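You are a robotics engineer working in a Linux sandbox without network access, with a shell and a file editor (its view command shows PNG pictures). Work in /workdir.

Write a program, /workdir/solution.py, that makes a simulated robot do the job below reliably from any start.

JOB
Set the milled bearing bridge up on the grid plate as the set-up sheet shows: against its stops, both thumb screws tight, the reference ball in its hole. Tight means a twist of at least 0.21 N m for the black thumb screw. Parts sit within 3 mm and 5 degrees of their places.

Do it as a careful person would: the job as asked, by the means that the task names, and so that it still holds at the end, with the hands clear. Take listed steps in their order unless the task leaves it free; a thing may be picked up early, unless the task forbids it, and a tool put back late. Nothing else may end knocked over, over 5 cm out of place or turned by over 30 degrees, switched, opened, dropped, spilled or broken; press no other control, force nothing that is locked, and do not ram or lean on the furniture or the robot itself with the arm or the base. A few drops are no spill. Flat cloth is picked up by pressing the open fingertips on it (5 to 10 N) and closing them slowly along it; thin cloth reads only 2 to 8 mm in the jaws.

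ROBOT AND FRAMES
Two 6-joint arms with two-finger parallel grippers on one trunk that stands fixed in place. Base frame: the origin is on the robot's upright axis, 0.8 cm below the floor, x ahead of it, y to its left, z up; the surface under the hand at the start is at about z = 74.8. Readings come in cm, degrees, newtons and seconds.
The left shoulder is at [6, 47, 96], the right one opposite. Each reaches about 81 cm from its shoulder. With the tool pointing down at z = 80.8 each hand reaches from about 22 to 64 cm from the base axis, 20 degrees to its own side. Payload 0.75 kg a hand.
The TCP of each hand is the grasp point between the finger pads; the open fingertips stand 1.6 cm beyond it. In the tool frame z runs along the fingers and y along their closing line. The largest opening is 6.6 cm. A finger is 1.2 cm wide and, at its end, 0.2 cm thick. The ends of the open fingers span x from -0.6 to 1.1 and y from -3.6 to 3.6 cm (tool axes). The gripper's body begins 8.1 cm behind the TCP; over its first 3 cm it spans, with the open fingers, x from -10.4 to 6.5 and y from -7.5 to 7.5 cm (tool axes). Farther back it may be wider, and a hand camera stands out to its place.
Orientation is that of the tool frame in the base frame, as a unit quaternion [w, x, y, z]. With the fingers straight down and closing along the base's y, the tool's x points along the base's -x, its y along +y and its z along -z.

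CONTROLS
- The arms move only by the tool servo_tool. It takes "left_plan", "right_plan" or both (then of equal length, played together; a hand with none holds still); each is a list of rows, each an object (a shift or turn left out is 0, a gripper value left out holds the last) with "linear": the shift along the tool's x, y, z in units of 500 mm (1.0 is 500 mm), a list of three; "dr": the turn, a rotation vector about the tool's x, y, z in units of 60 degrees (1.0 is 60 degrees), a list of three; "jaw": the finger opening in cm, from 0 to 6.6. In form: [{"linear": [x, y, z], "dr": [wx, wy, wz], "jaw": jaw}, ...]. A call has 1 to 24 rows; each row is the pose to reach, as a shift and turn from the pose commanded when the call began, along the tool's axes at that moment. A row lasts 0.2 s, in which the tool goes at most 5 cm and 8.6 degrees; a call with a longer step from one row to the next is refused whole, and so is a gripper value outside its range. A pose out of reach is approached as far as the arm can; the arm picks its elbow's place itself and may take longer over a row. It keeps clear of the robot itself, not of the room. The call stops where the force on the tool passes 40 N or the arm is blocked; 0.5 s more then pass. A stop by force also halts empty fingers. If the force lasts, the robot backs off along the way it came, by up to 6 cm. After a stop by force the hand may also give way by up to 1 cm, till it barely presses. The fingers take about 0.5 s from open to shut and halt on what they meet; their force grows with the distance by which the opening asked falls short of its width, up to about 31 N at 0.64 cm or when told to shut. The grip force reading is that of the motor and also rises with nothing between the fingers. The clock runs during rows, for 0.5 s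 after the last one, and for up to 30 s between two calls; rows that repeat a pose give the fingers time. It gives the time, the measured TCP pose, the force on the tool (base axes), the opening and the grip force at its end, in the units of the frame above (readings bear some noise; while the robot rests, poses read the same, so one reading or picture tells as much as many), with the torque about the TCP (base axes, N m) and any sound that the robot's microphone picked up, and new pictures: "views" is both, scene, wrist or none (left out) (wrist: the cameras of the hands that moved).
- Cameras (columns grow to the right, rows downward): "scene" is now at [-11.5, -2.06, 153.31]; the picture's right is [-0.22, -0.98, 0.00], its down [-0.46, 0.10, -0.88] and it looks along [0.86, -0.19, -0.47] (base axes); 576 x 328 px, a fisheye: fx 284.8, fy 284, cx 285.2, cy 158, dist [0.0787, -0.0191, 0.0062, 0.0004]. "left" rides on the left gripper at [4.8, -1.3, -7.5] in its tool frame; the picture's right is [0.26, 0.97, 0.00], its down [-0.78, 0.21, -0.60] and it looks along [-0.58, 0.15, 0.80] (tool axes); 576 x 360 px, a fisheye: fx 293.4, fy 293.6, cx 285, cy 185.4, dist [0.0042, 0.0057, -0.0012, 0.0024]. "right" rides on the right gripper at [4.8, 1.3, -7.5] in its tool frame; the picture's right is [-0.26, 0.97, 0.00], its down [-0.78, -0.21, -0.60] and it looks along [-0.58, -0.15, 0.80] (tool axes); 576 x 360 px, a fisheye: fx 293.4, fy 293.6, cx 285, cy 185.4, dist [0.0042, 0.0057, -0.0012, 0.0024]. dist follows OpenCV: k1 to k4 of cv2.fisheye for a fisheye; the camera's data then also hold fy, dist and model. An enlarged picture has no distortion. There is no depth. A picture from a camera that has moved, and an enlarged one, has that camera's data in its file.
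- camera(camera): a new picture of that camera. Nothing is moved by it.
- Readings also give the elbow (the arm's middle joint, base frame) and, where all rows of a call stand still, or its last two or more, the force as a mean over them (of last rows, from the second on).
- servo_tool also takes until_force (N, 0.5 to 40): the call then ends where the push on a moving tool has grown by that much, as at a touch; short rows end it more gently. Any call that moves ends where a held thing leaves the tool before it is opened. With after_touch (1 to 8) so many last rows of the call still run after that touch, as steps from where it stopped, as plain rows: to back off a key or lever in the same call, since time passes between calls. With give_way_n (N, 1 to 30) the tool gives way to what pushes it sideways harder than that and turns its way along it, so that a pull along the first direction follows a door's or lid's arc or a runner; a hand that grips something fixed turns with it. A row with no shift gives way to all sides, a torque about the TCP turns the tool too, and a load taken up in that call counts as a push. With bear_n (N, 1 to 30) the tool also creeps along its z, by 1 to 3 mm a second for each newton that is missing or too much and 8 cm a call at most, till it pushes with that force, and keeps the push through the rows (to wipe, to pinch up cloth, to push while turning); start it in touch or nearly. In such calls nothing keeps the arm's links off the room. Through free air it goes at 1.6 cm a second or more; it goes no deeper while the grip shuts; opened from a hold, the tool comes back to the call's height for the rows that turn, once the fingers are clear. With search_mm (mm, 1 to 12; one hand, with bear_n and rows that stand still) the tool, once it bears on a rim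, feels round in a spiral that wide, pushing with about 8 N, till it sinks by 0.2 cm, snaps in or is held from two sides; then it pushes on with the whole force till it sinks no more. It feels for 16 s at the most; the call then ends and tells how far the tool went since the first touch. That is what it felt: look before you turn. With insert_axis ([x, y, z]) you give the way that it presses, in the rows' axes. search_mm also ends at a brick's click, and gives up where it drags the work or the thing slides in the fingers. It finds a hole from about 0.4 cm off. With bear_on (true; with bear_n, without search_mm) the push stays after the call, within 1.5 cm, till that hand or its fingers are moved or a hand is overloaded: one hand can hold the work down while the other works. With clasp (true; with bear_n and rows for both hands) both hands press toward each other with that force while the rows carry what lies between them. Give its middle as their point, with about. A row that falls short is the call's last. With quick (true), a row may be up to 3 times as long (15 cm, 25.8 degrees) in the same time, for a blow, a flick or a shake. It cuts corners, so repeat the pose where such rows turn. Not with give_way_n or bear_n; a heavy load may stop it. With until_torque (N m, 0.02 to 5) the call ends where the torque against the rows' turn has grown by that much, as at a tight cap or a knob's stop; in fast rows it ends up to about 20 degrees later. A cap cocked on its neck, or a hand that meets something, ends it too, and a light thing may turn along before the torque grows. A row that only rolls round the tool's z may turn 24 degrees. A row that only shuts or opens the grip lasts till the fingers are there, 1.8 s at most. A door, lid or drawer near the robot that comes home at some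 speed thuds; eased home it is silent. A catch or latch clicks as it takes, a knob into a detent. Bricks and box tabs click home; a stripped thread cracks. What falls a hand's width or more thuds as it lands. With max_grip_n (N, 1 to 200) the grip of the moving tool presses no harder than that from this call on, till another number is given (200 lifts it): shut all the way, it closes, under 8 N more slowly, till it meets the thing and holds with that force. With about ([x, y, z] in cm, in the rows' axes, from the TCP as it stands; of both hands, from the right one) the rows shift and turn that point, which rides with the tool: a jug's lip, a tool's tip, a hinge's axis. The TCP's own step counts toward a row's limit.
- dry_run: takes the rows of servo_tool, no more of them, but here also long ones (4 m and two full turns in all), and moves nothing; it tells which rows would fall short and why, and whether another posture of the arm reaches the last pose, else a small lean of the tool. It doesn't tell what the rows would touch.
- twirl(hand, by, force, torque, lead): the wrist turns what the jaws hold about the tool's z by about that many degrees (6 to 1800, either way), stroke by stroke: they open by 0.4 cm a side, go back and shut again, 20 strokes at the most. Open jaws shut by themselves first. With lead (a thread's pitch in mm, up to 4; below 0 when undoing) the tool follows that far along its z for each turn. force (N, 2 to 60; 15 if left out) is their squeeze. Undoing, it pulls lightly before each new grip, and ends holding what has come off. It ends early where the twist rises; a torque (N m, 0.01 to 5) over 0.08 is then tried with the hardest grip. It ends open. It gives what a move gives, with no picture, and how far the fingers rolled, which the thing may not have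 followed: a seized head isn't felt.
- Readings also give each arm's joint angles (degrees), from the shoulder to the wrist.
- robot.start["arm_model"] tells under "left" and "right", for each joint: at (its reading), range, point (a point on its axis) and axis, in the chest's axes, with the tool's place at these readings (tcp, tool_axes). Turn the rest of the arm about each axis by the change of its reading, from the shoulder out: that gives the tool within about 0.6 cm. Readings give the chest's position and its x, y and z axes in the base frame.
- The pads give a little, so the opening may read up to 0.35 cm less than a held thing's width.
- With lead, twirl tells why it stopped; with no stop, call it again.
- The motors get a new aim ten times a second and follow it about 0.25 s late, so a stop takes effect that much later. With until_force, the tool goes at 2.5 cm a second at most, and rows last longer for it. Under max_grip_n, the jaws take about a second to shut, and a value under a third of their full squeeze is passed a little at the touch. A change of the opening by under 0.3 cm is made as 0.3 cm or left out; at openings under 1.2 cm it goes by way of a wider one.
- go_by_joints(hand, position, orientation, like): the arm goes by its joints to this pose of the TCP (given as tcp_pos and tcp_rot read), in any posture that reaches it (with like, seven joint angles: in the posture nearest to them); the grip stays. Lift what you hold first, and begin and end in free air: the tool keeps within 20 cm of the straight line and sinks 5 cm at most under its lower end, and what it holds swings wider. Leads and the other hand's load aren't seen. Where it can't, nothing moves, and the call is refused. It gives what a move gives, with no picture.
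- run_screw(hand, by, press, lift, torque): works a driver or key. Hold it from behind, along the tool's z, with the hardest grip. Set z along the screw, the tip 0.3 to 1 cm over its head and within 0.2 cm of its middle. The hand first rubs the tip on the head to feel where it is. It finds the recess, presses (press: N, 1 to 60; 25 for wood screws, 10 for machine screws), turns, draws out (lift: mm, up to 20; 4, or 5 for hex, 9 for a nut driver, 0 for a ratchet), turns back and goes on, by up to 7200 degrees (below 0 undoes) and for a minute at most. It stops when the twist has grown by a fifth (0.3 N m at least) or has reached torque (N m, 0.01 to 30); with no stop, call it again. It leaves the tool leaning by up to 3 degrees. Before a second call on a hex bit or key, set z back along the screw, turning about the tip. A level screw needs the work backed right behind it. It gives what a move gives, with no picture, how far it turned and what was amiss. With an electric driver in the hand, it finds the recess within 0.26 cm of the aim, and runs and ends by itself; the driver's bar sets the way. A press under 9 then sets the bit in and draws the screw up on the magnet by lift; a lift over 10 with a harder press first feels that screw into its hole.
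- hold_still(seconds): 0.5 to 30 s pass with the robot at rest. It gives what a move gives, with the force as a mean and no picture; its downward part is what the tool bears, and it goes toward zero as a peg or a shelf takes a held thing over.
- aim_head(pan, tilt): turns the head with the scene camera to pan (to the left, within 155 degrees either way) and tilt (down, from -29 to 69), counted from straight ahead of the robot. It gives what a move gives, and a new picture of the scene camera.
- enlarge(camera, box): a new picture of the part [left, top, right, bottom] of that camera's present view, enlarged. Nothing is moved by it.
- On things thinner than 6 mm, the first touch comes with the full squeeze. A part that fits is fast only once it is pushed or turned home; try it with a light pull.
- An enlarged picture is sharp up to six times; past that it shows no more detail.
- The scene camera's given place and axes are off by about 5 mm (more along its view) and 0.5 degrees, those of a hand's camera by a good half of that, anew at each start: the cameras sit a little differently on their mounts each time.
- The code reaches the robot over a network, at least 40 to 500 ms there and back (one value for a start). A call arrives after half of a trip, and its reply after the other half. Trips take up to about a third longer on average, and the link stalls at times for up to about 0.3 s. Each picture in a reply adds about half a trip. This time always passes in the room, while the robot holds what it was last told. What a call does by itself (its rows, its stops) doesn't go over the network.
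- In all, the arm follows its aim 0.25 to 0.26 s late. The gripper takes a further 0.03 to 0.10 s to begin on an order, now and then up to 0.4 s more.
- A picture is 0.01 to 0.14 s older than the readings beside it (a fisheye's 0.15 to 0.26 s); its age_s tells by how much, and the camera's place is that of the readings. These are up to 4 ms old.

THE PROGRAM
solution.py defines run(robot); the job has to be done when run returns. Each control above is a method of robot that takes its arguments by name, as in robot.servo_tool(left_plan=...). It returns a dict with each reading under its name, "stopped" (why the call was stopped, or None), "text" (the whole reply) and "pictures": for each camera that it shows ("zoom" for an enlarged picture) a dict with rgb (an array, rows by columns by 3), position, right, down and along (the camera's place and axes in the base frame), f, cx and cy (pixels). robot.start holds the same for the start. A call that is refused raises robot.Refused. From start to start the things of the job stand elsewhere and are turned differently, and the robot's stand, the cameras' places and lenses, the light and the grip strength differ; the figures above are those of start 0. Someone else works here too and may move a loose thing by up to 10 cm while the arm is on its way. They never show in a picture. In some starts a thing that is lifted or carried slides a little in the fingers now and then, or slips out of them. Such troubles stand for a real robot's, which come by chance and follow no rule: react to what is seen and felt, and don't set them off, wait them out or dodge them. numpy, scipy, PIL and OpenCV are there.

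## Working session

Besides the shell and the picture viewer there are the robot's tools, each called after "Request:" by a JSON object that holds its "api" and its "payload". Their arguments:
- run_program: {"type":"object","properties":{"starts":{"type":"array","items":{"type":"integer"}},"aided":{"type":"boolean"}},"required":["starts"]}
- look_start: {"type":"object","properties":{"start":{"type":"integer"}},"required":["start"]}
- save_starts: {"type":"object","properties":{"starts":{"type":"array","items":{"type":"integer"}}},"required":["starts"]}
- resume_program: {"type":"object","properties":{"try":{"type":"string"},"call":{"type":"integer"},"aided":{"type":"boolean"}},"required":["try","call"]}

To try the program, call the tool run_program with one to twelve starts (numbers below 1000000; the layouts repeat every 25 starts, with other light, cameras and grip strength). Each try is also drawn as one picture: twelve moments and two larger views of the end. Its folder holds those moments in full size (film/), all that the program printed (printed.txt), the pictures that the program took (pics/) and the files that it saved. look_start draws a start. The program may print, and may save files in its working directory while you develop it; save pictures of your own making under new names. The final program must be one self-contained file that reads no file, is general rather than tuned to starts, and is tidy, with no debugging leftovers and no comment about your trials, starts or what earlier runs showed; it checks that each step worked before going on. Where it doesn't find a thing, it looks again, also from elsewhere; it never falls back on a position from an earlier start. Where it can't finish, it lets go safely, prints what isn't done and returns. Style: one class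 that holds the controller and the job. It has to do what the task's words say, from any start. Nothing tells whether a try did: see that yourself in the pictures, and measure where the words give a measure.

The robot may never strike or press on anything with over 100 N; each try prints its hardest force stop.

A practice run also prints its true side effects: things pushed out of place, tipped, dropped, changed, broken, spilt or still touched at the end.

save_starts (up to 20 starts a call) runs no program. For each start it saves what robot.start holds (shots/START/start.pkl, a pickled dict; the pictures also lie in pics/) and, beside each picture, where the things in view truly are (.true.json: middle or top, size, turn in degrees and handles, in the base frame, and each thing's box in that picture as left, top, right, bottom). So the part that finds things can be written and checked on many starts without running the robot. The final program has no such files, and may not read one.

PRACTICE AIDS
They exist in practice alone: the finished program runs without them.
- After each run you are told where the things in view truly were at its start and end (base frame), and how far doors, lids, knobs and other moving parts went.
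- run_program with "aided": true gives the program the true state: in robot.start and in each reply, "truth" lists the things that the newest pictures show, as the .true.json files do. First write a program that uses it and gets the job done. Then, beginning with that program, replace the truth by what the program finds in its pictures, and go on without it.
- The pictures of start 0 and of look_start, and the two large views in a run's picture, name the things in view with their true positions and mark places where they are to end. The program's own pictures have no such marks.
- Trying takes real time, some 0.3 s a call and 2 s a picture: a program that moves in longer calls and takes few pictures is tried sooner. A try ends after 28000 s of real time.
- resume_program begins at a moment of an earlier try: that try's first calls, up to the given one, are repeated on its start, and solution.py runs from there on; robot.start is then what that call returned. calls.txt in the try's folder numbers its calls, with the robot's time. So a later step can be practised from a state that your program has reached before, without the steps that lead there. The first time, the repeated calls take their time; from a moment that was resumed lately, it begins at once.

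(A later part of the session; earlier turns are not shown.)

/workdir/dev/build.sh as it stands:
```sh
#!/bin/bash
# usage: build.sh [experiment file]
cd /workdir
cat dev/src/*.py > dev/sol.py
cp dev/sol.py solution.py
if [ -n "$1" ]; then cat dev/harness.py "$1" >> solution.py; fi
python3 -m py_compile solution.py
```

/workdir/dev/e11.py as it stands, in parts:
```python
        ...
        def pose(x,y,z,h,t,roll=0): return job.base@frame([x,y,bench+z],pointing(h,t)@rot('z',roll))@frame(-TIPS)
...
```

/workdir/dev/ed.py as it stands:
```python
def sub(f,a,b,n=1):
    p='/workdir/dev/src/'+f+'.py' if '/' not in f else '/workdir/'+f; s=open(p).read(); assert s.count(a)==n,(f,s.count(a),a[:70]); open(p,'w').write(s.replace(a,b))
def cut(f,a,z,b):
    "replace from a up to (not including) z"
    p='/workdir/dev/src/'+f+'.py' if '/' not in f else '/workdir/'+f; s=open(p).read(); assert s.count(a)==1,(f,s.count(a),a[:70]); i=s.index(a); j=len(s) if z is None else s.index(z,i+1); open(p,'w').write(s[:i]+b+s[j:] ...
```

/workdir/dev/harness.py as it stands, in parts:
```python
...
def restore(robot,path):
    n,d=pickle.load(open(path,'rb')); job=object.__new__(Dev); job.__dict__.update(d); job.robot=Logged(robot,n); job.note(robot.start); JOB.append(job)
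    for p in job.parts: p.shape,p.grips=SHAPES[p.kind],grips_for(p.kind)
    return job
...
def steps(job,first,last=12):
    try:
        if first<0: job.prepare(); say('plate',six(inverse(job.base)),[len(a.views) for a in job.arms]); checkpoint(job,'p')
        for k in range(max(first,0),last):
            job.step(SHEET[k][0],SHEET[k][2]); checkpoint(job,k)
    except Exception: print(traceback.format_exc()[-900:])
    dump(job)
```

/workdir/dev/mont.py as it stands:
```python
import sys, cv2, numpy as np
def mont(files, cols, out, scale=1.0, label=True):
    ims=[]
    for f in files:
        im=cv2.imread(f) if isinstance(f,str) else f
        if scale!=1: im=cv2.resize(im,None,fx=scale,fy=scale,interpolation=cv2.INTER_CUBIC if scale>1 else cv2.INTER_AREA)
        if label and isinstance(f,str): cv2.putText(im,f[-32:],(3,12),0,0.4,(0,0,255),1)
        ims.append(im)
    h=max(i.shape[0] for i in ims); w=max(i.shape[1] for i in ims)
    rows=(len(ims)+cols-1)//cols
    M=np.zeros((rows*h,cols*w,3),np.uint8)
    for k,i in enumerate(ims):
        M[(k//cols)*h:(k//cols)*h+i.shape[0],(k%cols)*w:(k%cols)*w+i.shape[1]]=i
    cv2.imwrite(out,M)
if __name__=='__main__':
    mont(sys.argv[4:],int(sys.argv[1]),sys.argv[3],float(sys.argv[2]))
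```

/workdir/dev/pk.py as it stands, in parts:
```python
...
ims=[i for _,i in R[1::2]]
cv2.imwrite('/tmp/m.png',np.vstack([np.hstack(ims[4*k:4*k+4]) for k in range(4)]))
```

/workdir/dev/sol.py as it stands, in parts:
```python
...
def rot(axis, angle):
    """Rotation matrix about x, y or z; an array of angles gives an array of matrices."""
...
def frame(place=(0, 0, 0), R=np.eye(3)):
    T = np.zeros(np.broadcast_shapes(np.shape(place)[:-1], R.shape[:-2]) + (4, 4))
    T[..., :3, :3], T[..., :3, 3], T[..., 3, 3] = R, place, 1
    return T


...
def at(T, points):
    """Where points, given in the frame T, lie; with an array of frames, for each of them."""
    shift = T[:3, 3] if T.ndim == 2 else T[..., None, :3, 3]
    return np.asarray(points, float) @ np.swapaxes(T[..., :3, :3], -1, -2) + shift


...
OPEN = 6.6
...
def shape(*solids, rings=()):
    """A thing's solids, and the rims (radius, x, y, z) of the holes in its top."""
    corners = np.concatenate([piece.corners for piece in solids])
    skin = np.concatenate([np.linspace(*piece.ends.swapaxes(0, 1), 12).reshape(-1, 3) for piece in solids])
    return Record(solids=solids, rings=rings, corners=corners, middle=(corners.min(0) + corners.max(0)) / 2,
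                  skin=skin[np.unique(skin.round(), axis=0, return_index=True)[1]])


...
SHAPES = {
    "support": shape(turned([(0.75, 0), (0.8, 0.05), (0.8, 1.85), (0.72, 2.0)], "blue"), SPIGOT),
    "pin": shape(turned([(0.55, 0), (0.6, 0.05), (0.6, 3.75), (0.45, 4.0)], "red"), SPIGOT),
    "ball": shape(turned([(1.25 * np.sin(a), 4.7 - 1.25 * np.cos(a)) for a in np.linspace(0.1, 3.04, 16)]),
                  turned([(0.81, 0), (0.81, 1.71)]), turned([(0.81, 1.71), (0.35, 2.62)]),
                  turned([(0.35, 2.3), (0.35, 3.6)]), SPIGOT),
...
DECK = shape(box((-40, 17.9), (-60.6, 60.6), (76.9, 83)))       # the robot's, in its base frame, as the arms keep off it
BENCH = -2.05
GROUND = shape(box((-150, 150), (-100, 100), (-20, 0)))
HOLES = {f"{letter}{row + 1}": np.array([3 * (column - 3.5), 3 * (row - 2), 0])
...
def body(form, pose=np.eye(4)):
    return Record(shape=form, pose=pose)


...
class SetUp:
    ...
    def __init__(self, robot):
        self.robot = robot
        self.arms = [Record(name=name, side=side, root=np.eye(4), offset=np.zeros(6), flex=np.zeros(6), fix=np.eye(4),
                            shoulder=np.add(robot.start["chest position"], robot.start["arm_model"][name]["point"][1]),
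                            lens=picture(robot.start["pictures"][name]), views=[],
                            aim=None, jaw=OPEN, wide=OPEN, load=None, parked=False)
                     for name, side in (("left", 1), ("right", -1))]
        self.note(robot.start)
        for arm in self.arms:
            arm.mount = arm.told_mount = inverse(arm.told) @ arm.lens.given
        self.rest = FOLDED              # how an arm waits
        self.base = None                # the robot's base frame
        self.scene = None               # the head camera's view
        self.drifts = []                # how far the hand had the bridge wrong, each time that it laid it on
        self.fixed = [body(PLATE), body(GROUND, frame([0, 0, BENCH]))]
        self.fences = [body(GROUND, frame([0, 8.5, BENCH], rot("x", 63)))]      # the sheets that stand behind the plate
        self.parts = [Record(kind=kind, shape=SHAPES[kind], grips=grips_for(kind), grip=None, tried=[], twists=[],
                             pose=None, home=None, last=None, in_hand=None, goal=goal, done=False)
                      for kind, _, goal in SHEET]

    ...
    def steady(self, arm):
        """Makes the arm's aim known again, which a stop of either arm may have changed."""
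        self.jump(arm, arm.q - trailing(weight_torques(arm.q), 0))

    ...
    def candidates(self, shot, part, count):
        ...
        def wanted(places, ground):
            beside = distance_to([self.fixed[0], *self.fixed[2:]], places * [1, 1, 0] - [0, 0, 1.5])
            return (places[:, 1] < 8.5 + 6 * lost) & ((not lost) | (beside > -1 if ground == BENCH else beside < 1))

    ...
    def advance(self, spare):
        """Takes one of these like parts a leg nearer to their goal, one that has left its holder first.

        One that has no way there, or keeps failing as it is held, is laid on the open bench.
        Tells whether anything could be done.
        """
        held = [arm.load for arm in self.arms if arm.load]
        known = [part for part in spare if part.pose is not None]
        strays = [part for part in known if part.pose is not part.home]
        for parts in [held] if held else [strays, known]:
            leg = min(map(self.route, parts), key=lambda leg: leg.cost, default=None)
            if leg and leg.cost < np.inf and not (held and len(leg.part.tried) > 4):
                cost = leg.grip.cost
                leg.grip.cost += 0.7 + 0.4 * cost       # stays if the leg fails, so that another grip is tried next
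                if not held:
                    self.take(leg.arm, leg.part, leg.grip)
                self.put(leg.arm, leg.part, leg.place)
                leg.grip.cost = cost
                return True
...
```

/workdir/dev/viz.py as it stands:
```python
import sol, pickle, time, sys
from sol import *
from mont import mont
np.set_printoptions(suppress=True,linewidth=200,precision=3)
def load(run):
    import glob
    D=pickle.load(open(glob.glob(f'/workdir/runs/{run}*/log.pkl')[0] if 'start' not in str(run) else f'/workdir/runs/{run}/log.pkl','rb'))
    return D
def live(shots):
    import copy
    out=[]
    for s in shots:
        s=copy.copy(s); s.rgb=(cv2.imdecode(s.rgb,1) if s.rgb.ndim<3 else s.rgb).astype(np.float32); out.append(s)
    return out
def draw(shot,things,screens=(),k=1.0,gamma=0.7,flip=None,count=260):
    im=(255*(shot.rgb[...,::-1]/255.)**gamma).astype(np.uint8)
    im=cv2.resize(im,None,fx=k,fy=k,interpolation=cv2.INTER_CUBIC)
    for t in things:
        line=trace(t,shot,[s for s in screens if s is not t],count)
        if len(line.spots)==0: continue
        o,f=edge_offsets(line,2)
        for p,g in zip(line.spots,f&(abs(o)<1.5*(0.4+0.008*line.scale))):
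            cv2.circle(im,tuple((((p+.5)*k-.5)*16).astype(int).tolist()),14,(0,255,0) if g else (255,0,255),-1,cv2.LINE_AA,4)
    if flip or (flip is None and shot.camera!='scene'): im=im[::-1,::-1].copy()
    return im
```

```bash
cd /workdir && awk '/CHECKPOINT 6/{f=1} f' runs/055_start343/trace.txt | grep -v "stroke\| find " | cut -c1-190 | head -70
```

```text
CHECKPOINT 6 call 325 t 716.5
#325 TAKE clamp right tilt 30 width 6.3 cost 2.2 [21.4  0.3 -0.3  0.   0.  -0.2]
   fit[44] spot clamp pose [21.37  0.4  -0.13] d [-0.03  0.04  0.15] [0.8 0.3 0.2] merit 0.74
  #331 settle [0.15 0.24 0.15] [-0.05 -0.05 -0.09] turn [ 0.2  0.1 -0.1] q [ 23.  41.  78. -15.  32.  28.] gap 6.6 F [ 1. -4. -3.]
  #332 sink [ 0.05 -0.04  0.11] gap 6.6 F [ 2. -6. -1.]
  #333 jaws 0 [-0.02  0.05  0.02] gap 6.19 F [ 3. -7.  0.]
#334 PUT clamp [-4.5 -6.   0.   0.   0.  15. ]
   grid (12, 0.16) shift [-0.   -0.    0.04]
   fit[45] hand clamp pose [-4.6  -5.94  2.7 ] d [-0.08  0.01  0.02] [-0.   0.3  0.3] merit 0.85
  #340 settle [ 0.21 -0.02  0.24] [ 0.01 -0.02 -0.08] turn [-0.1  0.2 -0.1] q [ 48.  55.  50. -17.  49.  36.] gap 6.19 F [ 3. -3. -2.]
  #341 dip 0.88 [ 0.08 -0.05 -0.5 ] tip [-4.48 -5.98 -0.03] gap 6.19 F [ 13. -15.   0.]
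  #342 dip 0.70 [ 0.05 -0.2  -1.06] tip [-4.42 -6.25 -1.09] gap 6.19 F [ 4. -3. -4.]
  #343 sink [0.   0.09 0.1 ] gap 6.19 F [-5.  6. -1.]
  #344 jaws 6.6 [ 0.08 -0.11 -0.2 ] gap 6.6 F [-12.  15.  -2.]
   fit[46] spot clamp pose [-4.51 -6.02  0.08] d [ 0.   -0.05  0.06] [ 0.7  0.6 -0.1] merit 0.73
#346 TAKE clamp left tilt 38 width 2.0 cost 1.2 [-4.5 -6.   0.1  0.8  0.5 14.9]
   fit[47] spot clamp pose [-4.54 -5.99  0.09] d [-0.04  0.04  0.03] [ 0.  -0.3  0.1] merit 0.81
  #355 settle [ 0.1  -0.04 -0.33] turn [0.  0.2 0.2] q [-40.  53.  57. -28.  39.  42.] gap 3.35 F [-12. -13.   0.]
  #356 sink [-0.1  -0.1  -0.17] gap 3.35 F [-1. -1. -4.]
  #357 jaws 0 [-0.03  0.05  0.03] gap 1.95 F [-1. -2.  0.]
#358 PUT clamp [-10.5   0.    0.    0.    0.    0. ]
   grid (10, 0.12) shift [0.   0.02 0.06]
   fit[48] hand clamp pose [-10.38  -0.18   2.38] d [ 0.   -0.04 -0.1 ] [ 0.8 -0.5 -0.1] merit 0.85
  #363 settle [ 0.27 -0.01  0.08] [-0.05  0.05 -0.08] turn [ 0.3  0.1 -0. ] q [-28.  62.  40. -37.  60.  65.] gap 1.95 F [-1. -2. -1.]
  #364 dip 0.91 [ 0.01 -0.01 -0.28] tip [-10.47   0.14   0.2 ] gap 1.95 F [-15. -20.  -0.]
  #365 dip 0.93 [ 0.01 -0.07 -1.02] tip [-10.5    0.01  -0.81] gap 1.95 F [ -8. -13.  -1.]
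  #366 sink [-0.02  0.07  0.09] gap 1.95 F [13. 22. -1.]
  #367 jaws 3.4 [ 0.02  0.04 -0.  ] gap 3.45 F [ 8. 12. -0.]
   fit[49] spot clamp pose [-10.51   0.01  -0.02] d [-0.01  0.04 -0.01] [ 0.3 -0.   1. ] merit 0.82
CHECKPOINT 7 call 369 t 816.1
#369 TAKE clamp right tilt 30 width 6.3 cost 2.2 [21.4  5.8 -0.3  0.   0.  -0.3]
   fit[50] spot clamp pose [21.34  5.76 -0.07] d [-0.07 -0.01  0.22] [0.8 0.3 0.3] merit 0.77
  #378 settle [ 0.08 -0.07 -0.25] [-0.03 -0.03  0.12] turn [ 0.   0.2 -0. ] q [ 21.  52.  58. -11.  41.  23.] gap 6.6 F [ 2. -6. -2.]
  #379 sink [-0.06 -0.04 -0.1 ] gap 6.6 F [ 0. -4. -2.]
  #380 jaws 0 [0.04 0.07 0.05] gap 6.2 F [-4. 14.  0.]
   !!#381 servo_tool stopped in row 10 (right hand): the held thing left the tool; the comm []
#381 TROUBLE RuntimeError: the right arm was stopped: stopped in row 10 (right hand): the held thing left the tool; the commanded pose is now the measured one
  #382 jaws 6.6 [ 0.01 -0.    0.  ] gap 6.6 F [-0.  1.  0.]
  #387 found scene clamp 3s [  25.5   10.4    2.2 -178.7  -17.8   -0.5] [  24.5    8.3    4.  -177.7  -18.3    0.1]
   fit[56] confirm clamp pose [25.46 10.4   2.36] d [-0.06  0.04  0.16] [ 0.5  0.6 -0.1] merit 0.74
#391 TAKE clamp right tilt 139 width 0.8 cost 1.8 [  25.5   10.4    2.4 -178.2  -17.6    0.3]
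   fit[57] spot clamp pose [25.46 10.39  2.31] d [ 0.01 -0.02 -0.04] [ 0.  -0.2 -0.2] merit 0.83
  #394 settle [0.18 0.04 0.15] turn [-0.  -0.   0.2] q [ 19.  56.  55. -18.  29.  27.] gap 1.39 F [  2. -10.  -2.]
  #395 sink [-0.02 -0.08 -0.1 ] gap 1.39 F [-4. 15. -3.]
  #396 jaws 0 [-0.08  0.03  0.19] gap 0.0 F [ 1. -2. -2.]
#396 TROUBLE RuntimeError: the fingers closed to 0.0 cm on the clamp
  #397 jaws 1.4 [-0.02  0.02  0.02] gap 1.4 F [-1.  3. -2.]
  #401 found scene clamp 3s [  25.5   10.4    2.2 -178.9  -16.4   -0.5] [  24.6    8.4    4.  -178.2  -17.3    0.1]
   fit[63] confirm clamp pose [25.49 10.63  2.44] d [-0.06  0.2   0.19] [ 1.   0.6 -0.2] merit 0.74
#405 TAKE clamp right tilt 139 width 0.8 cost 1.8 [  25.5   10.6    2.4 -177.9  -15.9    0.4]
   fit[64] spot clamp pose [25.58 10.49  2.32] d [ 0.1  -0.16 -0.12] [-0.4 -0.2 -0.1] merit 0.83
  #408 settle [ 0.12  0.13 -0.02] turn [0.1 0.2 0.1] q [ 19.  56.  54. -17.  30.  26.] gap 1.38 F [ 2. -1. -0.]
  #409 sink [ 0.1  -0.   -0.07] gap 1.38 F [-3. 16. -3.]
  #410 jaws 0 [-0.08  0.04  0.11] gap 0.0 F [-3. 11. -2.]
#410 TROUBLE RuntimeError: the fingers closed to 0.0 cm on the clamp
  #411 jaws 1.4 [-0.03  0.03 -0.02] gap 1.4 F [-4. 16. -2.]
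  #415 found scene clamp 3s [  25.7   10.8    2.2 -178.5  -17.3   -0.4] [  24.6    8.5    4.2 -177.9  -19.1    0.3]
   fit[70] confirm clamp pose [25.61 10.95  2.32] d [-0.07  0.12  0.06] [ 0.3  0.4 -0.1] merit 0.76
  #422 found scene clamp 3s [  25.7   10.8    2.3 -178.5  -17.3   -0.4] [  24.6    8.5    4.2 -178.   -19.1    0.2]
   fit[76] confirm clamp pose [25.61 11.    2.38] d [-0.06  0.18  0.11] [ 0.4  0.3 -0.1] merit 0.77
  #429 found scene clamp 3s [  25.7   10.8    2.2 -178.6  -17.4   -0.4] [  24.6    8.5    4.2 -178.   -19.1    0.2]
   fit[82] confirm clamp pose [25.66 10.91  2.39] d [-0.02  0.09  0.12] [0.2 0.5 0.1] merit 0.76
{'go_by_joints': [59, 50.1], 'aim_head': [1, 1.7], 'enlarge': [63, 54.1], 'servo_tool': [282, 431.5], 'camera': [28, 25.1]} cpu 108
```

```bash
cd /workdir/dev && cat > /tmp/v1.py <<'E'
import sys; sys.path.insert(0,'/workdir/dev')
from viz import *
D=load(sys.argv[1]); K=D['keep']
ims=[]
for i in map(int,sys.argv[2:]):
    k=K[i]; s=live(k['shots'])[0]
    im=draw(s,[body(SHAPES[k['kind']],k['pose'])],k['screens'])
    im=cv2.resize(im,(480,480*im.shape[0]//im.shape[1]))
    cv2.putText(im,'%d %.2f'%(i,k['merit']),(130,20),0,0.6,(0,0,255),1)
    ims.append(im)
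mont(ims,3,'/tmp/m.png')
E
python3 /tmp/v1.py 055_start343 50 51 56 57 64 70; grep -h "held thing left" -B5 ../runs/0[3-5]*/trace.txt | grep -B5 TROUBLE | grep "TAKE\|PUT" | cut -c1-100
```

```text
#276 PUT clamp [-10.5   0.    0.    0.    0.    0. ]
#242 PUT bridge [-0.  -0.5  2.   0.   0.   0. ]
```

View /tmp/m.png

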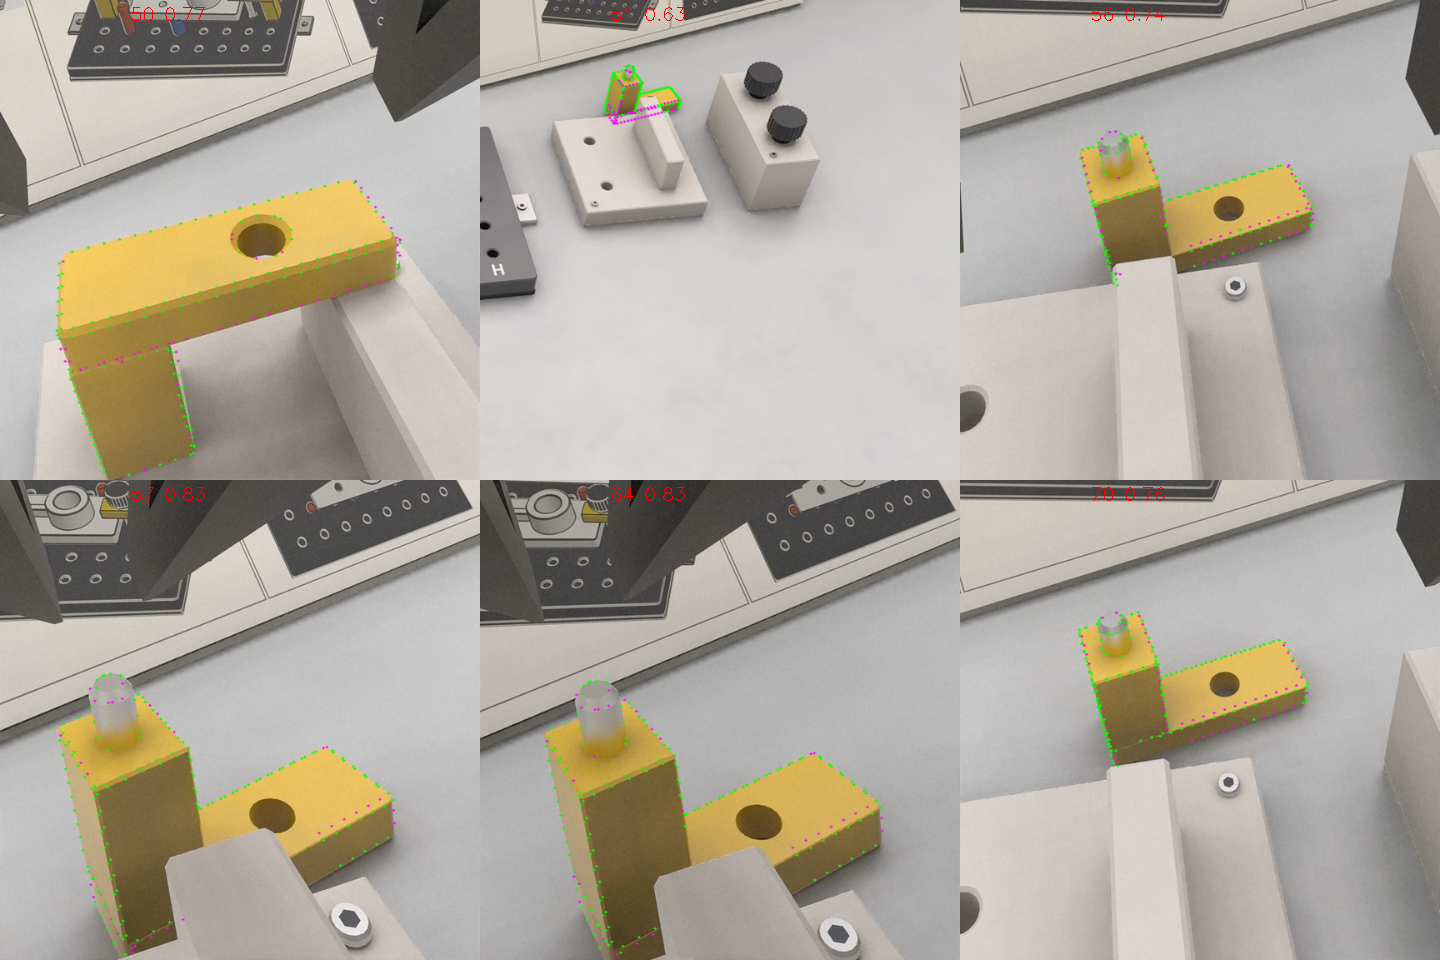

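```bash
cd /workdir/dev && python3 - <<'E'
from ed import *
sub('20_shapes','''BENCH = -2.05
''','''BENCH, BACK = -2.05, 8.5                # the bench's height, and the least y at which the sheets stand on it
''')
sub('50_control','''[body(GROUND, frame([0, 8.5, BENCH], rot("x", 63)))]      # the''','''[body(GROUND, frame([0, BACK, BENCH], rot("x", 63)))]     # the''')
sub('60_see','places[:, 1] < 8.5 + 6 * lost','places[:, 1] < BACK + 8 * lost')
sub('70_job','''        for parts in [held] if held else [strays, known]:
''','''        # The sheets can only stand behind whatever is seen lying on the bench.
        self.fences[0].pose[1, 3] = max([BACK] + [at(part.pose, part.shape.corners)[:, 1].max() + 1.5 for part in strays])
        for parts in [held] if held else [strays, known]:
''')
E
cat > e18.py <<'E'
def run(robot):
    job=restore(robot,'/workdir/runs/055_start343/cp_7.pkl'); job.robot.n=382
    part=[p for p in job.parts if p.kind=='clamp' and not p.done][0]; part.last,part.pose=part.pose,None
    for arm in job.arms: arm.parked=False; arm.fix=np.eye(4); job.steady(arm)
    job.arms[1].jaw=OPEN
    steps(job,8,9)
E
cd .. && bash dev/build.sh dev/e18.py
```

```text
(no output)
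```

Request:
{"api": "resume_program", "payload": {"try": "055_start343", "call": 382, "aided": true}}

```text
start 343: the program ran to its end; ended at 969 s after 49 calls; force stops 0; side effects: none; picture: runs/056_start343/film.png
truly, at the start (base frame, cm): blue support middle [51.7, 30.0, 76.8], turned -82.0 degrees; red stop pin middle [52.2, 25.9, 77.8], turned -82.0 degrees; blue support middle [52.8, 21.7, 76.8], turned -82.0 degrees; red stop pin middle [56.4, 30.7, 77.8], turned -82.0 degrees; blue support middle [57.0, 26.5, 76.8], turned -82.0 degrees; reference ball middle [58.1, 18.2, 78.8], turned -82.0 degrees; milled bearing bridge middle [49.4, -27.0, 76.1], turned -39.0 degrees; yellow clamp middle [63.0, -26.4, 77.9], turned -82.0 degrees; yellow clamp middle [68.4, -25.7, 77.9], turned -82.0 degrees; black thumb screw middle [64.5, -37.7, 78.7], turned -82.0 degrees; black thumb screw middle [69.9, -36.9, 78.7], turned -82.0 degrees; set-up sheet middle [82.3, 26.1, 87.8], turned -75.0 degrees
truly, at the end (base frame, cm): blue support middle [56.4, -1.9, 77.0], turned -63.0 degrees; red stop pin middle [55.6, 4.0, 78.0], turned -66.0 degrees; blue support middle [60.2, -7.5, 77.0], turned -72.0 degrees; red stop pin middle [63.2, -7.0, 78.0], turned -82.0 degrees; blue support middle [59.0, 1.5, 77.0], turned -136.0 degrees; red stop pin middle [62.0, 1.9, 78.0], turned -63.0 degrees; reference ball middle [58.1, 18.2, 78.8], turned -82.0 degrees; milled bearing bridge middle [59.1, -3.1, 80.1], turned -83.0 degrees; yellow clamp middle [58.5, 5.1, 78.1], turned -82.0 degrees; yellow clamp middle [60.1, -11.3, 78.1], turned 113.0 degrees; leaflet middle [90.1, -23.4, 87.8], turned -69.0 degrees; set-up sheet middle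 [82.3, 26.1, 87.8], turned -75.0 degrees
```

```bash
cd /workdir && grep -v "stroke\| find \|settle\|sink\|grid\|dip" runs/056_start343/trace.txt | cut -c1-170 | head -70
```

```text
  #389 found scene clamp 3s [  25.5   10.4    2.2 -178.6  -17.5   -0.5] [  24.5    8.2    4.  -177.9  -18.7    0.1]
   fit[5] confirm clamp pose [25.43 10.37  2.35] d [-0.1  -0.01  0.16] [0.2 0.5 0.1] merit 0.74
#393 TAKE clamp right tilt 139 width 1.9 cost 1.2 [  25.4   10.4    2.4 -178.3  -17.7    0.3]
   fit[6] spot clamp pose [25.51 10.42  2.29] d [ 0.09  0.05 -0.05] [ 0.1 -0.2 -0.2] merit 0.71
  #398 jaws 0 [-0.    0.02 -0.01] gap 1.71 F [-2. 18.  1.]
#399 LAY DOWN
  #403 jaws 2.5 [0. 0. 0.] gap 2.5 F [-0.  1. -1.]
  #408 found scene clamp 1s [ 18.2 -14.9  -0.9  67.4  73.   72.3]
   fit[8] confirm clamp pose [ 18.18 -14.62  -1.07] d [ 0.01  0.22 -0.11] [ 0.1 -1.1 -0.5] merit 0.81
#412 TAKE clamp right tilt 38 width 6.3 cost 4.0 [ 18.2 -14.6  -1.1  66.9  71.7  72.5]
   fit[9] spot clamp pose [ 18.36 -14.6   -0.95] d [0.15 0.04 0.11] [0.3 0.7 0.7] merit 0.83
  #418 jaws 0 [-0.  0. -0.] gap 6.2 F [0. 1. 0.]
#419 PUT clamp [  10.5    0.     0.    -0.    -0.  -165. ]
   fit[10] hand clamp pose [10.46 -0.1   2.6 ] d [-0.01  0.05  0.05] [-0.   0.4 -0.1] merit 0.83
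  #429 jaws 6.6 [ 0.12 -0.01 -0.04] gap 6.6 F [ 6. -8. -1.]
   fit[11] spot clamp pose [10.46 -0.01  0.04] d [-0.04 -0.02  0.03] [ 0.3 -0.1  0.2] merit 0.87
CHECKPOINT 8 call 431 t 968.3
{'go_by_joints': [9, 6.1], 'servo_tool': [31, 48.0], 'enlarge': [8, 5.6], 'camera': [1, 0.7]} cpu 14
```

```bash
cd /workdir && cat dev/build.sh && bash dev/build.sh && wc solution.py && python3 -c "import ast;ast.parse(open('solution.py').read())" && grep -n -i -E "truth|open\(|imwrite|savez|pickle|debug|harness" solution.py | head -20; ls runs | tail -5
```

```text
#!/bin/bash
# usage: build.sh [experiment file]
cd /workdir
cat dev/src/*.py > dev/sol.py
cp dev/sol.py solution.py
if [ -n "$1" ]; then cat dev/harness.py "$1" >> solution.py; fi
python3 -m py_compile solution.py
 1662 11002 87151 solution.py
055_start346
055_start347
055_start348
055_start349
056_start343
```

```bash
cd /workdir && cmp solution.py dev/sol.py && cat dev/src/*.py | cmp - solution.py && tail -20 solution.py && head -40 solution.py
```

```text
        steps = list(SHEET)
        try:
            self.prepare()
            for kind, _, goal in SHEET:
                self.step(kind, goal)
                steps.pop(0)
        except RuntimeError as trouble:
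            print(f"Stopped: {trouble}.")
        try:
            self.withdraw()
        except RuntimeError as trouble:
            print(f"The hands are not clear: {trouble}.")
        for kind, where, _ in steps:
            print(f"Not done: the {kind} at {where}.")
        if not steps:
            print("The bridge is set up as the sheet shows.")


def run(robot):
    SetUp(robot).run()
"""Sets the bearing bridge up on the grid plate, as the set-up sheet shows.

Lengths are in cm and angles in degrees. Poses are 4 x 4 matrices in the plate's frame: origin in the
middle of the hole grid on the plate's top, x from column A to H, y from row 1 to 5, z up.
"""
from itertools import product
from types import SimpleNamespace as Record

import cv2
import numpy as np
from scipy.optimize import least_squares
from scipy.spatial import ConvexHull
from scipy.spatial.transform import Rotation


# ---------------------------------------------------------------- poses

def rot(axis, angle):
    """Rotation matrix about x, y or z; an array of angles gives an array of matrices."""
    angle = np.radians(angle)
    k = "xyz".index(axis)
    i, j = (k + 1) % 3, (k + 2) % 3
    R = np.zeros(np.shape(angle) + (3, 3))
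    R[..., k, k] = 1
    R[..., i, i] = R[..., j, j] = np.cos(angle)
    R[..., j, i] = np.sin(angle)
    R[..., i, j] = -R[..., j, i]
    return R


def frame(place=(0, 0, 0), R=np.eye(3)):
    T = np.zeros(np.broadcast_shapes(np.shape(place)[:-1], R.shape[:-2]) + (4, 4))
    T[..., :3, :3], T[..., :3, 3], T[..., 3, 3] = R, place, 1
    return T


def inverse(T):
    return np.linalg.inv(T)
```

Request:
{"api": "run_program", "payload": {"starts": [226,227,228,229,230,231,232,233,234,235]}}

```text
start 226: the program ran to its end; ended at 1431 s after 613 calls; force stops 0; side effects: none; picture: runs/057_start226/film.png
truly, at the start (base frame, cm): blue support middle [49.4, 29.9, 75.6], turned -83.0 degrees; red stop pin middle [49.9, 25.8, 76.5], turned -83.0 degrees; blue support middle [50.5, 21.6, 75.6], turned -83.0 degrees; red stop pin middle [54.2, 30.5, 76.5], turned -83.0 degrees; red stop pin middle [55.2, 22.2, 76.5], turned -83.0 degrees; reference ball middle [55.7, 18.0, 77.5], turned -83.0 degrees; milled bearing bridge middle [47.7, -35.0, 74.9], turned -89.0 degrees; yellow clamp middle [60.3, -26.6, 76.7], turned -83.0 degrees; yellow clamp middle [65.6, -25.9, 76.7], turned -83.0 degrees; black thumb screw middle [61.7, -37.8, 77.5], turned -83.0 degrees; black thumb screw middle [67.0, -37.2, 77.5], turned -83.0 degrees; set-up sheet middle [76.9, 23.3, 86.6], turned -83.0 degrees
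truly, at the end (base frame, cm): blue support middle [53.8, -2.0, 75.8], turned -65.0 degrees; red stop pin middle [53.1, 3.9, 76.8], turned -150.0 degrees; red stop pin middle [59.4, 1.7, 76.8], turned -64.0 degrees; reference ball middle [64.3, -12.8, 77.7], turned -114.0 degrees; milled bearing bridge middle [56.5, -3.2, 78.9], turned -83.0 degrees; yellow clamp middle [55.9, 5.0, 76.9], turned -83.0 degrees; yellow clamp middle [58.0, -11.3, 76.9], turned 99.0 degrees; black thumb screw middle [57.9, -10.6, 78.3], turned -57.0 degrees; black thumb screw middle [56.1, 4.3, 78.3], turned -132.0 degrees
The bridge is set up as the sheet shows.

start 227: the program ran to its end; ended at 1334 s after 600 calls; force stops 0; side effects: none; picture: runs/057_start227/film.png
truly, at the start (base frame, cm): blue support middle [49.4, 29.2, 76.8], turned -82.0 degrees; red stop pin middle [50.0, 25.1, 77.8], turned -82.0 degrees; blue support middle [50.5, 20.9, 76.8], turned -82.0 degrees; red stop pin middle [54.2, 29.8, 77.8], turned -82.0 degrees; blue support middle [54.7, 25.7, 76.8], turned -82.0 degrees; red stop pin middle [55.3, 21.5, 77.8], turned -82.0 degrees; reference ball middle [55.9, 17.4, 78.8], turned -82.0 degrees; milled bearing bridge middle [45.3, -33.7, 76.2], turned -49.0 degrees; yellow clamp middle [60.7, -27.2, 77.9], turned -82.0 degrees; yellow clamp middle [66.0, -26.5, 77.9], turned -82.0 degrees; black thumb screw middle [62.2, -38.5, 78.7], turned -82.0 degrees; black thumb screw middle [67.5, -37.8, 78.7], turned -82.0 degrees; set-up sheet middle [79.9, 23.7, 87.8], turned -68.0 degrees
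truly, at the end (base frame, cm): red stop pin middle [53.3, 3.2, 78.0], turned -137.0 degrees; red stop pin middle [59.6, 1.0, 78.0], turned -64.0 degrees; reference ball middle [64.6, -13.5, 79.0], turned -112.0 degrees; milled bearing bridge middle [56.7, -3.9, 80.2], turned -82.0 degrees; yellow clamp middle [56.2, 4.3, 78.1], turned -83.0 degrees; yellow clamp middle [58.3, -12.0, 78.1], turned 98.0 degrees; black thumb screw middle [58.3, -11.3, 79.5], turned -69.0 degrees; black thumb screw middle [56.3, 3.6, 79.5], turned -96.0 degrees
The bridge is set up as the sheet shows.

start 228: the program ran to its end; ended at 1319 s after 598 calls; force stops 0; side effects: none; picture: runs/057_start228/film.png
truly, at the start (base frame, cm): blue support middle [46.1, 35.6, 75.6], turned -77.0 degrees; red stop pin middle [47.1, 31.5, 76.6], turned -77.0 degrees; blue support middle [48.1, 27.4, 75.6], turned -77.0 degrees; red stop pin middle [50.8, 36.7, 76.6], turned -77.0 degrees; blue support middle [51.8, 32.6, 75.6], turned -77.0 degrees; red stop pin middle [52.7, 28.5, 76.6], turned -77.0 degrees; reference ball middle [53.7, 24.5, 77.6], turned -77.0 degrees; milled bearing bridge middle [41.0, -17.5, 75.0], turned -94.0 degrees; yellow clamp middle [63.0, -19.4, 76.7], turned -77.0 degrees; yellow clamp middle [68.2, -18.2, 76.7], turned -77.0 degrees; black thumb screw middle [70.8, -29.2, 77.5], turned -77.0 degrees
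truly, at the end (base frame, cm): blue support middle [54.0, 4.3, 75.8], turned -47.0 degrees; red stop pin middle [52.6, 10.1, 76.8], turned -123.0 degrees; reference ball middle [65.5, -5.3, 77.8], turned -102.0 degrees; milled bearing bridge middle [56.7, 3.4, 78.9], turned -76.0 degrees; yellow clamp middle [55.4, 11.5, 76.9], turned -75.0 degrees; yellow clamp middle [59.1, -4.5, 76.9], turned 106.0 degrees; black thumb screw middle [55.5, 10.8, 78.3], turned -51.0 degrees; black thumb screw middle [59.0, -3.8, 78.3], turned -74.0 degrees
The bridge is set up as the sheet shows.

start 229: the program ran to its end; ended at 1321 s after 590 calls; force stops 0; side effects: none; picture: runs/057_start229/film.png
truly, at the start (base frame, cm): blue support middle [51.4, 31.0, 76.1], turned -83.0 degrees; red stop pin middle [52.0, 26.8, 77.1], turned -83.0 degrees; blue support middle [52.5, 22.7, 76.1], turned -83.0 degrees; red stop pin middle [56.2, 31.6, 77.1], turned -83.0 degrees; blue support middle [56.7, 27.5, 76.1], turned -83.0 degrees; red stop pin middle [57.3, 23.3, 77.1], turned -83.0 degrees; reference ball middle [57.8, 19.1, 78.1], turned -83.0 degrees; milled bearing bridge middle [41.0, -24.8, 75.5], turned -68.0 degrees; yellow clamp middle [62.6, -25.5, 77.2], turned -83.0 degrees; yellow clamp middle [67.9, -24.8, 77.2], turned -83.0 degrees; black thumb screw middle [64.0, -36.7, 78.0], turned -83.0 degrees; black thumb screw middle [69.4, -36.0, 78.0], turned -83.0 degrees; set-up sheet middle [81.5, 24.1, 87.1], turned -72.0 degrees
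truly, at the end (base frame, cm): blue support middle [56.0, -1.0, 76.3], turned -52.0 degrees; red stop pin middle [55.2, 5.0, 77.3], turned -62.0 degrees; reference ball middle [66.5, -11.7, 78.3], turned -82.0 degrees; milled bearing bridge middle [58.7, -2.1, 79.4], turned -83.0 degrees; yellow clamp middle [60.2, -10.2, 77.4], turned 100.0 degrees; yellow clamp middle [58.2, 6.1, 77.4], turned -81.0 degrees; black thumb screw middle [60.2, -9.5, 78.8], turned -63.0 degrees; black thumb screw middle [58.2, 5.4, 78.8], turned -40.0 degrees
The bridge is set up as the sheet shows.

start 230: the program ran to its end; ended at 1708 s after 406 calls; force stops 0; side effects: none; picture: runs/057_start230/film.png
truly, at the start (base frame, cm): blue support middle [57.2, -13.1, 76.5], turned -125.0 degrees; red stop pin middle [54.8, -16.6, 77.5], turned -125.0 degrees; blue support middle [52.4, -20.0, 76.5], turned -125.0 degrees; blue support middle [58.7, -19.4, 76.5], turned -125.0 degrees; red stop pin middle [56.3, -22.8, 77.5], turned -125.0 degrees; reference ball middle [53.9, -26.2, 78.5], turned -125.0 degrees; yellow clamp middle [27.0, -62.1, 77.6], turned -125.0 degrees; black thumb screw middle [20.4, -71.4, 78.4], turned -125.0 degrees; black thumb screw middle [24.8, -74.5, 78.4], turned -125.0 degrees; leaflet middle [42.6, -81.5, 87.5], turned -128.0 degrees
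truly, at the end (base frame, cm): blue support middle [38.8, -39.7, 76.7], turned 156.0 degrees; red stop pin middle [45.5, -40.7, 77.7], turned -175.0 degrees; blue support middle [43.0, -39.0, 76.7], turned -145.0 degrees; red stop pin middle [42.3, -34.8, 77.7], turned -175.0 degrees; blue support middle [37.8, -46.3, 76.7], turned 147.0 degrees; red stop pin middle [40.3, -48.1, 77.7], turned -159.0 degrees; reference ball middle [53.9, -26.2, 78.5], turned -125.0 degrees; milled bearing bridge middle [12.1, -53.8, 75.9], turned -132.0 degrees; yellow clamp middle [27.0, -62.1, 77.6], turned -125.0 degrees; yellow clamp middle [31.4, -65.3, 77.6], turned -125.0 degrees; black thumb screw middle [20.4, -71.4, 78.4], turned -125.0 degrees; black thumb screw middle [24.8, -74.5, 78.4], turned -125.0 degrees; leaflet middle [42.6, -81.5, 87.5], turned -128.0 degrees
Stopped: no bridge was found that a hand can bring to its place.
Not done: the bridge at the stops.
Not done: the clamp at A3.
Not done: the clamp at H3.
Not done: the screw at B3.
Not done: the screw at G3.
Not done: the ball at H5.

start 231: the program ran to its end; ended at 1901 s after 747 calls; force stops 2, the hardest at 40 N; side effects: none; picture: runs/057_start231/film.png
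truly, at the start (base frame, cm): blue support middle [56.5, 11.4, 76.7], turned -78.0 degrees; reference ball middle [62.1, 8.3, 78.7], turned -78.0 degrees; milled bearing bridge middle [47.0, -33.3, 76.1], turned -96.0 degrees; yellow clamp middle [70.1, -35.9, 77.8], turned -78.0 degrees; yellow clamp middle [75.3, -34.8, 77.8], turned -78.0 degrees
truly, at the end (base frame, cm): blue support middle [61.7, -11.9, 76.9], turned -152.0 degrees; red stop pin middle [60.5, -6.0, 77.9], turned -157.0 degrees; blue support middle [64.1, -8.3, 76.9], turned -146.0 degrees; reference ball middle [73.0, -21.8, 78.9], turned -140.0 degrees; milled bearing bridge middle [64.5, -12.9, 80.1], turned -78.0 degrees; yellow clamp middle [66.6, -20.8, 78.0], turned 103.0 degrees; yellow clamp middle [63.4, -4.7, 78.0], turned -76.0 degrees; black thumb screw middle [63.5, -5.4, 79.4], turned -52.0 degrees; black thumb screw middle [66.5, -20.1, 79.4], turned -110.0 degrees
The bridge is set up as the sheet shows.

start 232: the program ran to its end; ended at 1423 s after 644 calls; force stops 0; side effects: none; picture: runs/057_start232/film.png
truly, at the start (base frame, cm): blue support middle [51.4, 28.3, 77.1], turned -87.0 degrees; red stop pin middle [51.6, 24.1, 78.1], turned -87.0 degrees; blue support middle [51.8, 19.9, 77.1], turned -87.0 degrees; red stop pin middle [56.1, 28.6, 78.1], turned -87.0 degrees; blue support middle [56.4, 24.4, 77.1], turned -87.0 degrees; red stop pin middle [56.6, 20.2, 78.1], turned -87.0 degrees; reference ball middle [56.9, 16.0, 79.1], turned -87.0 degrees; milled bearing bridge middle [45.7, -32.8, 76.5], turned -71.0 degrees; yellow clamp middle [58.3, -28.9, 78.2], turned -87.0 degrees; yellow clamp middle [63.7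, -28.6, 78.2], turned -87.0 degrees; black thumb screw middle [59.0, -40.2, 79.0], turned -87.0 degrees; black thumb screw middle [64.4, -39.9, 79.0], turned -87.0 degrees
truly, at the end (base frame, cm): blue support middle [53.6, -3.9, 77.3], turned -147.0 degrees; red stop pin middle [53.3, 2.1, 78.3], turned -140.0 degrees; red stop pin middle [59.5, -0.6, 78.3], turned -66.0 degrees; reference ball middle [63.3, -15.4, 79.3], turned -117.0 degrees; milled bearing bridge middle [56.2, -5.3, 80.4], turned -87.0 degrees; yellow clamp middle [56.2, 2.9, 78.4], turned -88.0 degrees; yellow clamp middle [57.2, -13.5, 78.4], turned 92.0 degrees; black thumb screw middle [57.1, -12.8, 79.8], turned -104.0 degrees; black thumb screw middle [56.3, 2.2, 79.8], turned -105.0 degrees
The bridge is set up as the sheet shows.

start 233: the program ran to its end; ended at 217 s after 78 calls; force stops 1, the hardest at 40 N; side effects: none; picture: runs/057_start233/film.png
truly, at the start (base frame, cm): blue support middle [56.9, -13.2, 76.4], turned -127.0 degrees; red stop pin middle [54.4, -16.6, 77.3], turned -127.0 degrees; red stop pin middle [60.8, -16.1, 77.3], turned -127.0 degrees; blue support middle [58.2, -19.5, 76.4], turned -127.0 degrees; red stop pin middle [55.7, -22.8, 77.3], turned -127.0 degrees; reference ball middle [53.1, -26.1, 78.4], turned -127.0 degrees; milled bearing bridge middle [17.2, -53.4, 75.7], turned -133.0 degrees; yellow clamp middle [25.0, -61.1, 77.5], turned -127.0 degrees; yellow clamp middle [29.3, -64.4, 77.5], turned -127.0 degrees; black thumb screw middle [18.2, -70.2, 78.3], turned -127.0 degrees; black thumb screw middle [22.5, -73.4, 78.3], turned -127.0 degrees; leaflet middle [39.2, -76.4, 87.4], turned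 -125.0 degrees
truly, at the end (base frame, cm): blue support middle [56.9, -13.2, 76.4], turned -127.0 degrees; red stop pin middle [54.4, -16.6, 77.3], turned -127.0 degrees; red stop pin middle [60.8, -16.1, 77.3], turned -127.0 degrees; blue support middle [58.2, -19.5, 76.4], turned -127.0 degrees; reference ball middle [53.1, -26.1, 78.4], turned -127.0 degrees; milled bearing bridge middle [19.1, -54.2, 75.7], turned -141.0 degrees; yellow clamp middle [25.0, -61.1, 77.5], turned -127.0 degrees; yellow clamp middle [29.3, -64.4, 77.5], turned -127.0 degrees; black thumb screw middle [18.2, -70.2, 78.3], turned -127.0 degrees; black thumb screw middle [22.5, -73.4, 78.3], turned -127.0 degrees; leaflet middle [39.2, -76.4, 87.4], turned -125.0 degrees
Stopped: the right arm was stopped: stopped in row 16 (right hand): the force on the tool passed its limit at 40 N (the readings are from after the stop); the commanded pose is now the measured one.
Not done: the support at C3.
Not done: the support at F3.
Not done: the support at D2.
Not done: the pin at C4.
Not done: the pin at F4.
Not done: the pin at B2.
Not done: the bridge at the stops.
Not done: the clamp at A3.
Not done: the clamp at H3.
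Not done: the screw at B3.
Not done: the screw at G3.
Not done: the ball at H5.

start 234: the program ran to its end; ended at 1428 s after 641 calls; force stops 1, the hardest at 40 N; side effects: none; picture: runs/057_start234/film.png
truly, at the start (base frame, cm): blue support middle [51.4, 24.1, 76.8], turned -89.0 degrees; red stop pin middle [51.5, 19.9, 77.8], turned -89.0 degrees; blue support middle [51.5, 15.7, 76.8], turned -89.0 degrees; red stop pin middle [56.2, 24.2, 77.8], turned -89.0 degrees; blue support middle [56.3, 20.0, 76.8], turned -89.0 degrees; red stop pin middle [56.3, 15.8, 77.8], turned -89.0 degrees; reference ball middle [56.4, 11.6, 78.8], turned -89.0 degrees; milled bearing bridge middle [42.4, -39.6, 76.2], turned -92.0 degrees; yellow clamp middle [56.0, -33.3, 77.9], turned -89.0 degrees; yellow clamp middle [61.4, -33.2, 77.9], turned -89.0 degrees; black thumb screw middle [56.2, -44.6, 78.7], turned -89.0 degrees; black thumb screw middle [61.6, -44.5, 78.7], turned -89.0 degrees; set-up sheet middle [80.5, 15.3, 87.8], turned -104.0 degrees
truly, at the end (base frame, cm): blue support middle [52.3, -8.2, 77.0], turned -45.0 degrees; red stop pin middle [52.2, -2.0, 78.1], turned -134.0 degrees; reference ball middle [61.5, -20.0, 79.0], turned -140.0 degrees; milled bearing bridge middle [54.9, -9.4, 80.2], turned -90.0 degrees; yellow clamp middle [55.5, -17.8, 78.1], turned 90.0 degrees; yellow clamp middle [55.2, -1.4, 78.1], turned -89.0 degrees; black thumb screw middle [55.4, -17.1, 79.5], turned -78.0 degrees; black thumb screw middle [55.2, -2.1, 79.5], turned -67.0 degrees
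The bridge is set up as the sheet shows.

start 235: the program ran to its end; ended at 1389 s after 590 calls; force stops 0; side effects: none; picture: runs/057_start235/film.png
truly, at the start (base frame, cm): blue support middle [50.6, 28.6, 77.1], turned -85.0 degrees; red stop pin middle [50.9, 24.4, 78.0], turned -85.0 degrees; blue support middle [51.3, 20.3, 77.1], turned -85.0 degrees; red stop pin middle [55.3, 29.0, 78.0], turned -85.0 degrees; blue support middle [55.7, 24.9, 77.1], turned -85.0 degrees; red stop pin middle [56.1, 20.7, 78.0], turned -85.0 degrees; reference ball middle [56.5, 16.5, 79.0], turned -85.0 degrees; milled bearing bridge middle [37.1, -31.0, 76.4], turned -74.0 degrees; yellow clamp middle [59.4, -28.3, 78.1], turned -85.0 degrees; yellow clamp middle [64.8, -27.8, 78.1], turned -85.0 degrees; black thumb screw middle [60.4, -39.6, 78.9], turned -85.0 degrees; black thumb screw middle [65.8, -39.1, 78.9], turned -85.0 degrees; set-up sheet middle [80.4, 22.4, 88.1], turned -69.0 degrees
truly, at the end (base frame, cm): blue support middle [53.9, -3.5, 77.2], turned -153.0 degrees; red stop pin middle [53.3, 2.5, 78.2], turned -138.0 degrees; reference ball middle [63.9, -14.7, 79.2], turned -130.0 degrees; milled bearing bridge middle [56.6, -4.8, 80.4], turned -85.0 degrees; yellow clamp middle [56.2, 3.4, 78.3], turned -85.0 degrees; yellow clamp middle [57.7, -12.9, 78.3], turned 96.0 degrees; black thumb screw middle [57.7, -12.2, 79.7], turned -72.0 degrees; black thumb screw middle [56.3, 2.7, 79.7], turned -101.0 degrees
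The bridge is set up as the sheet shows.
```

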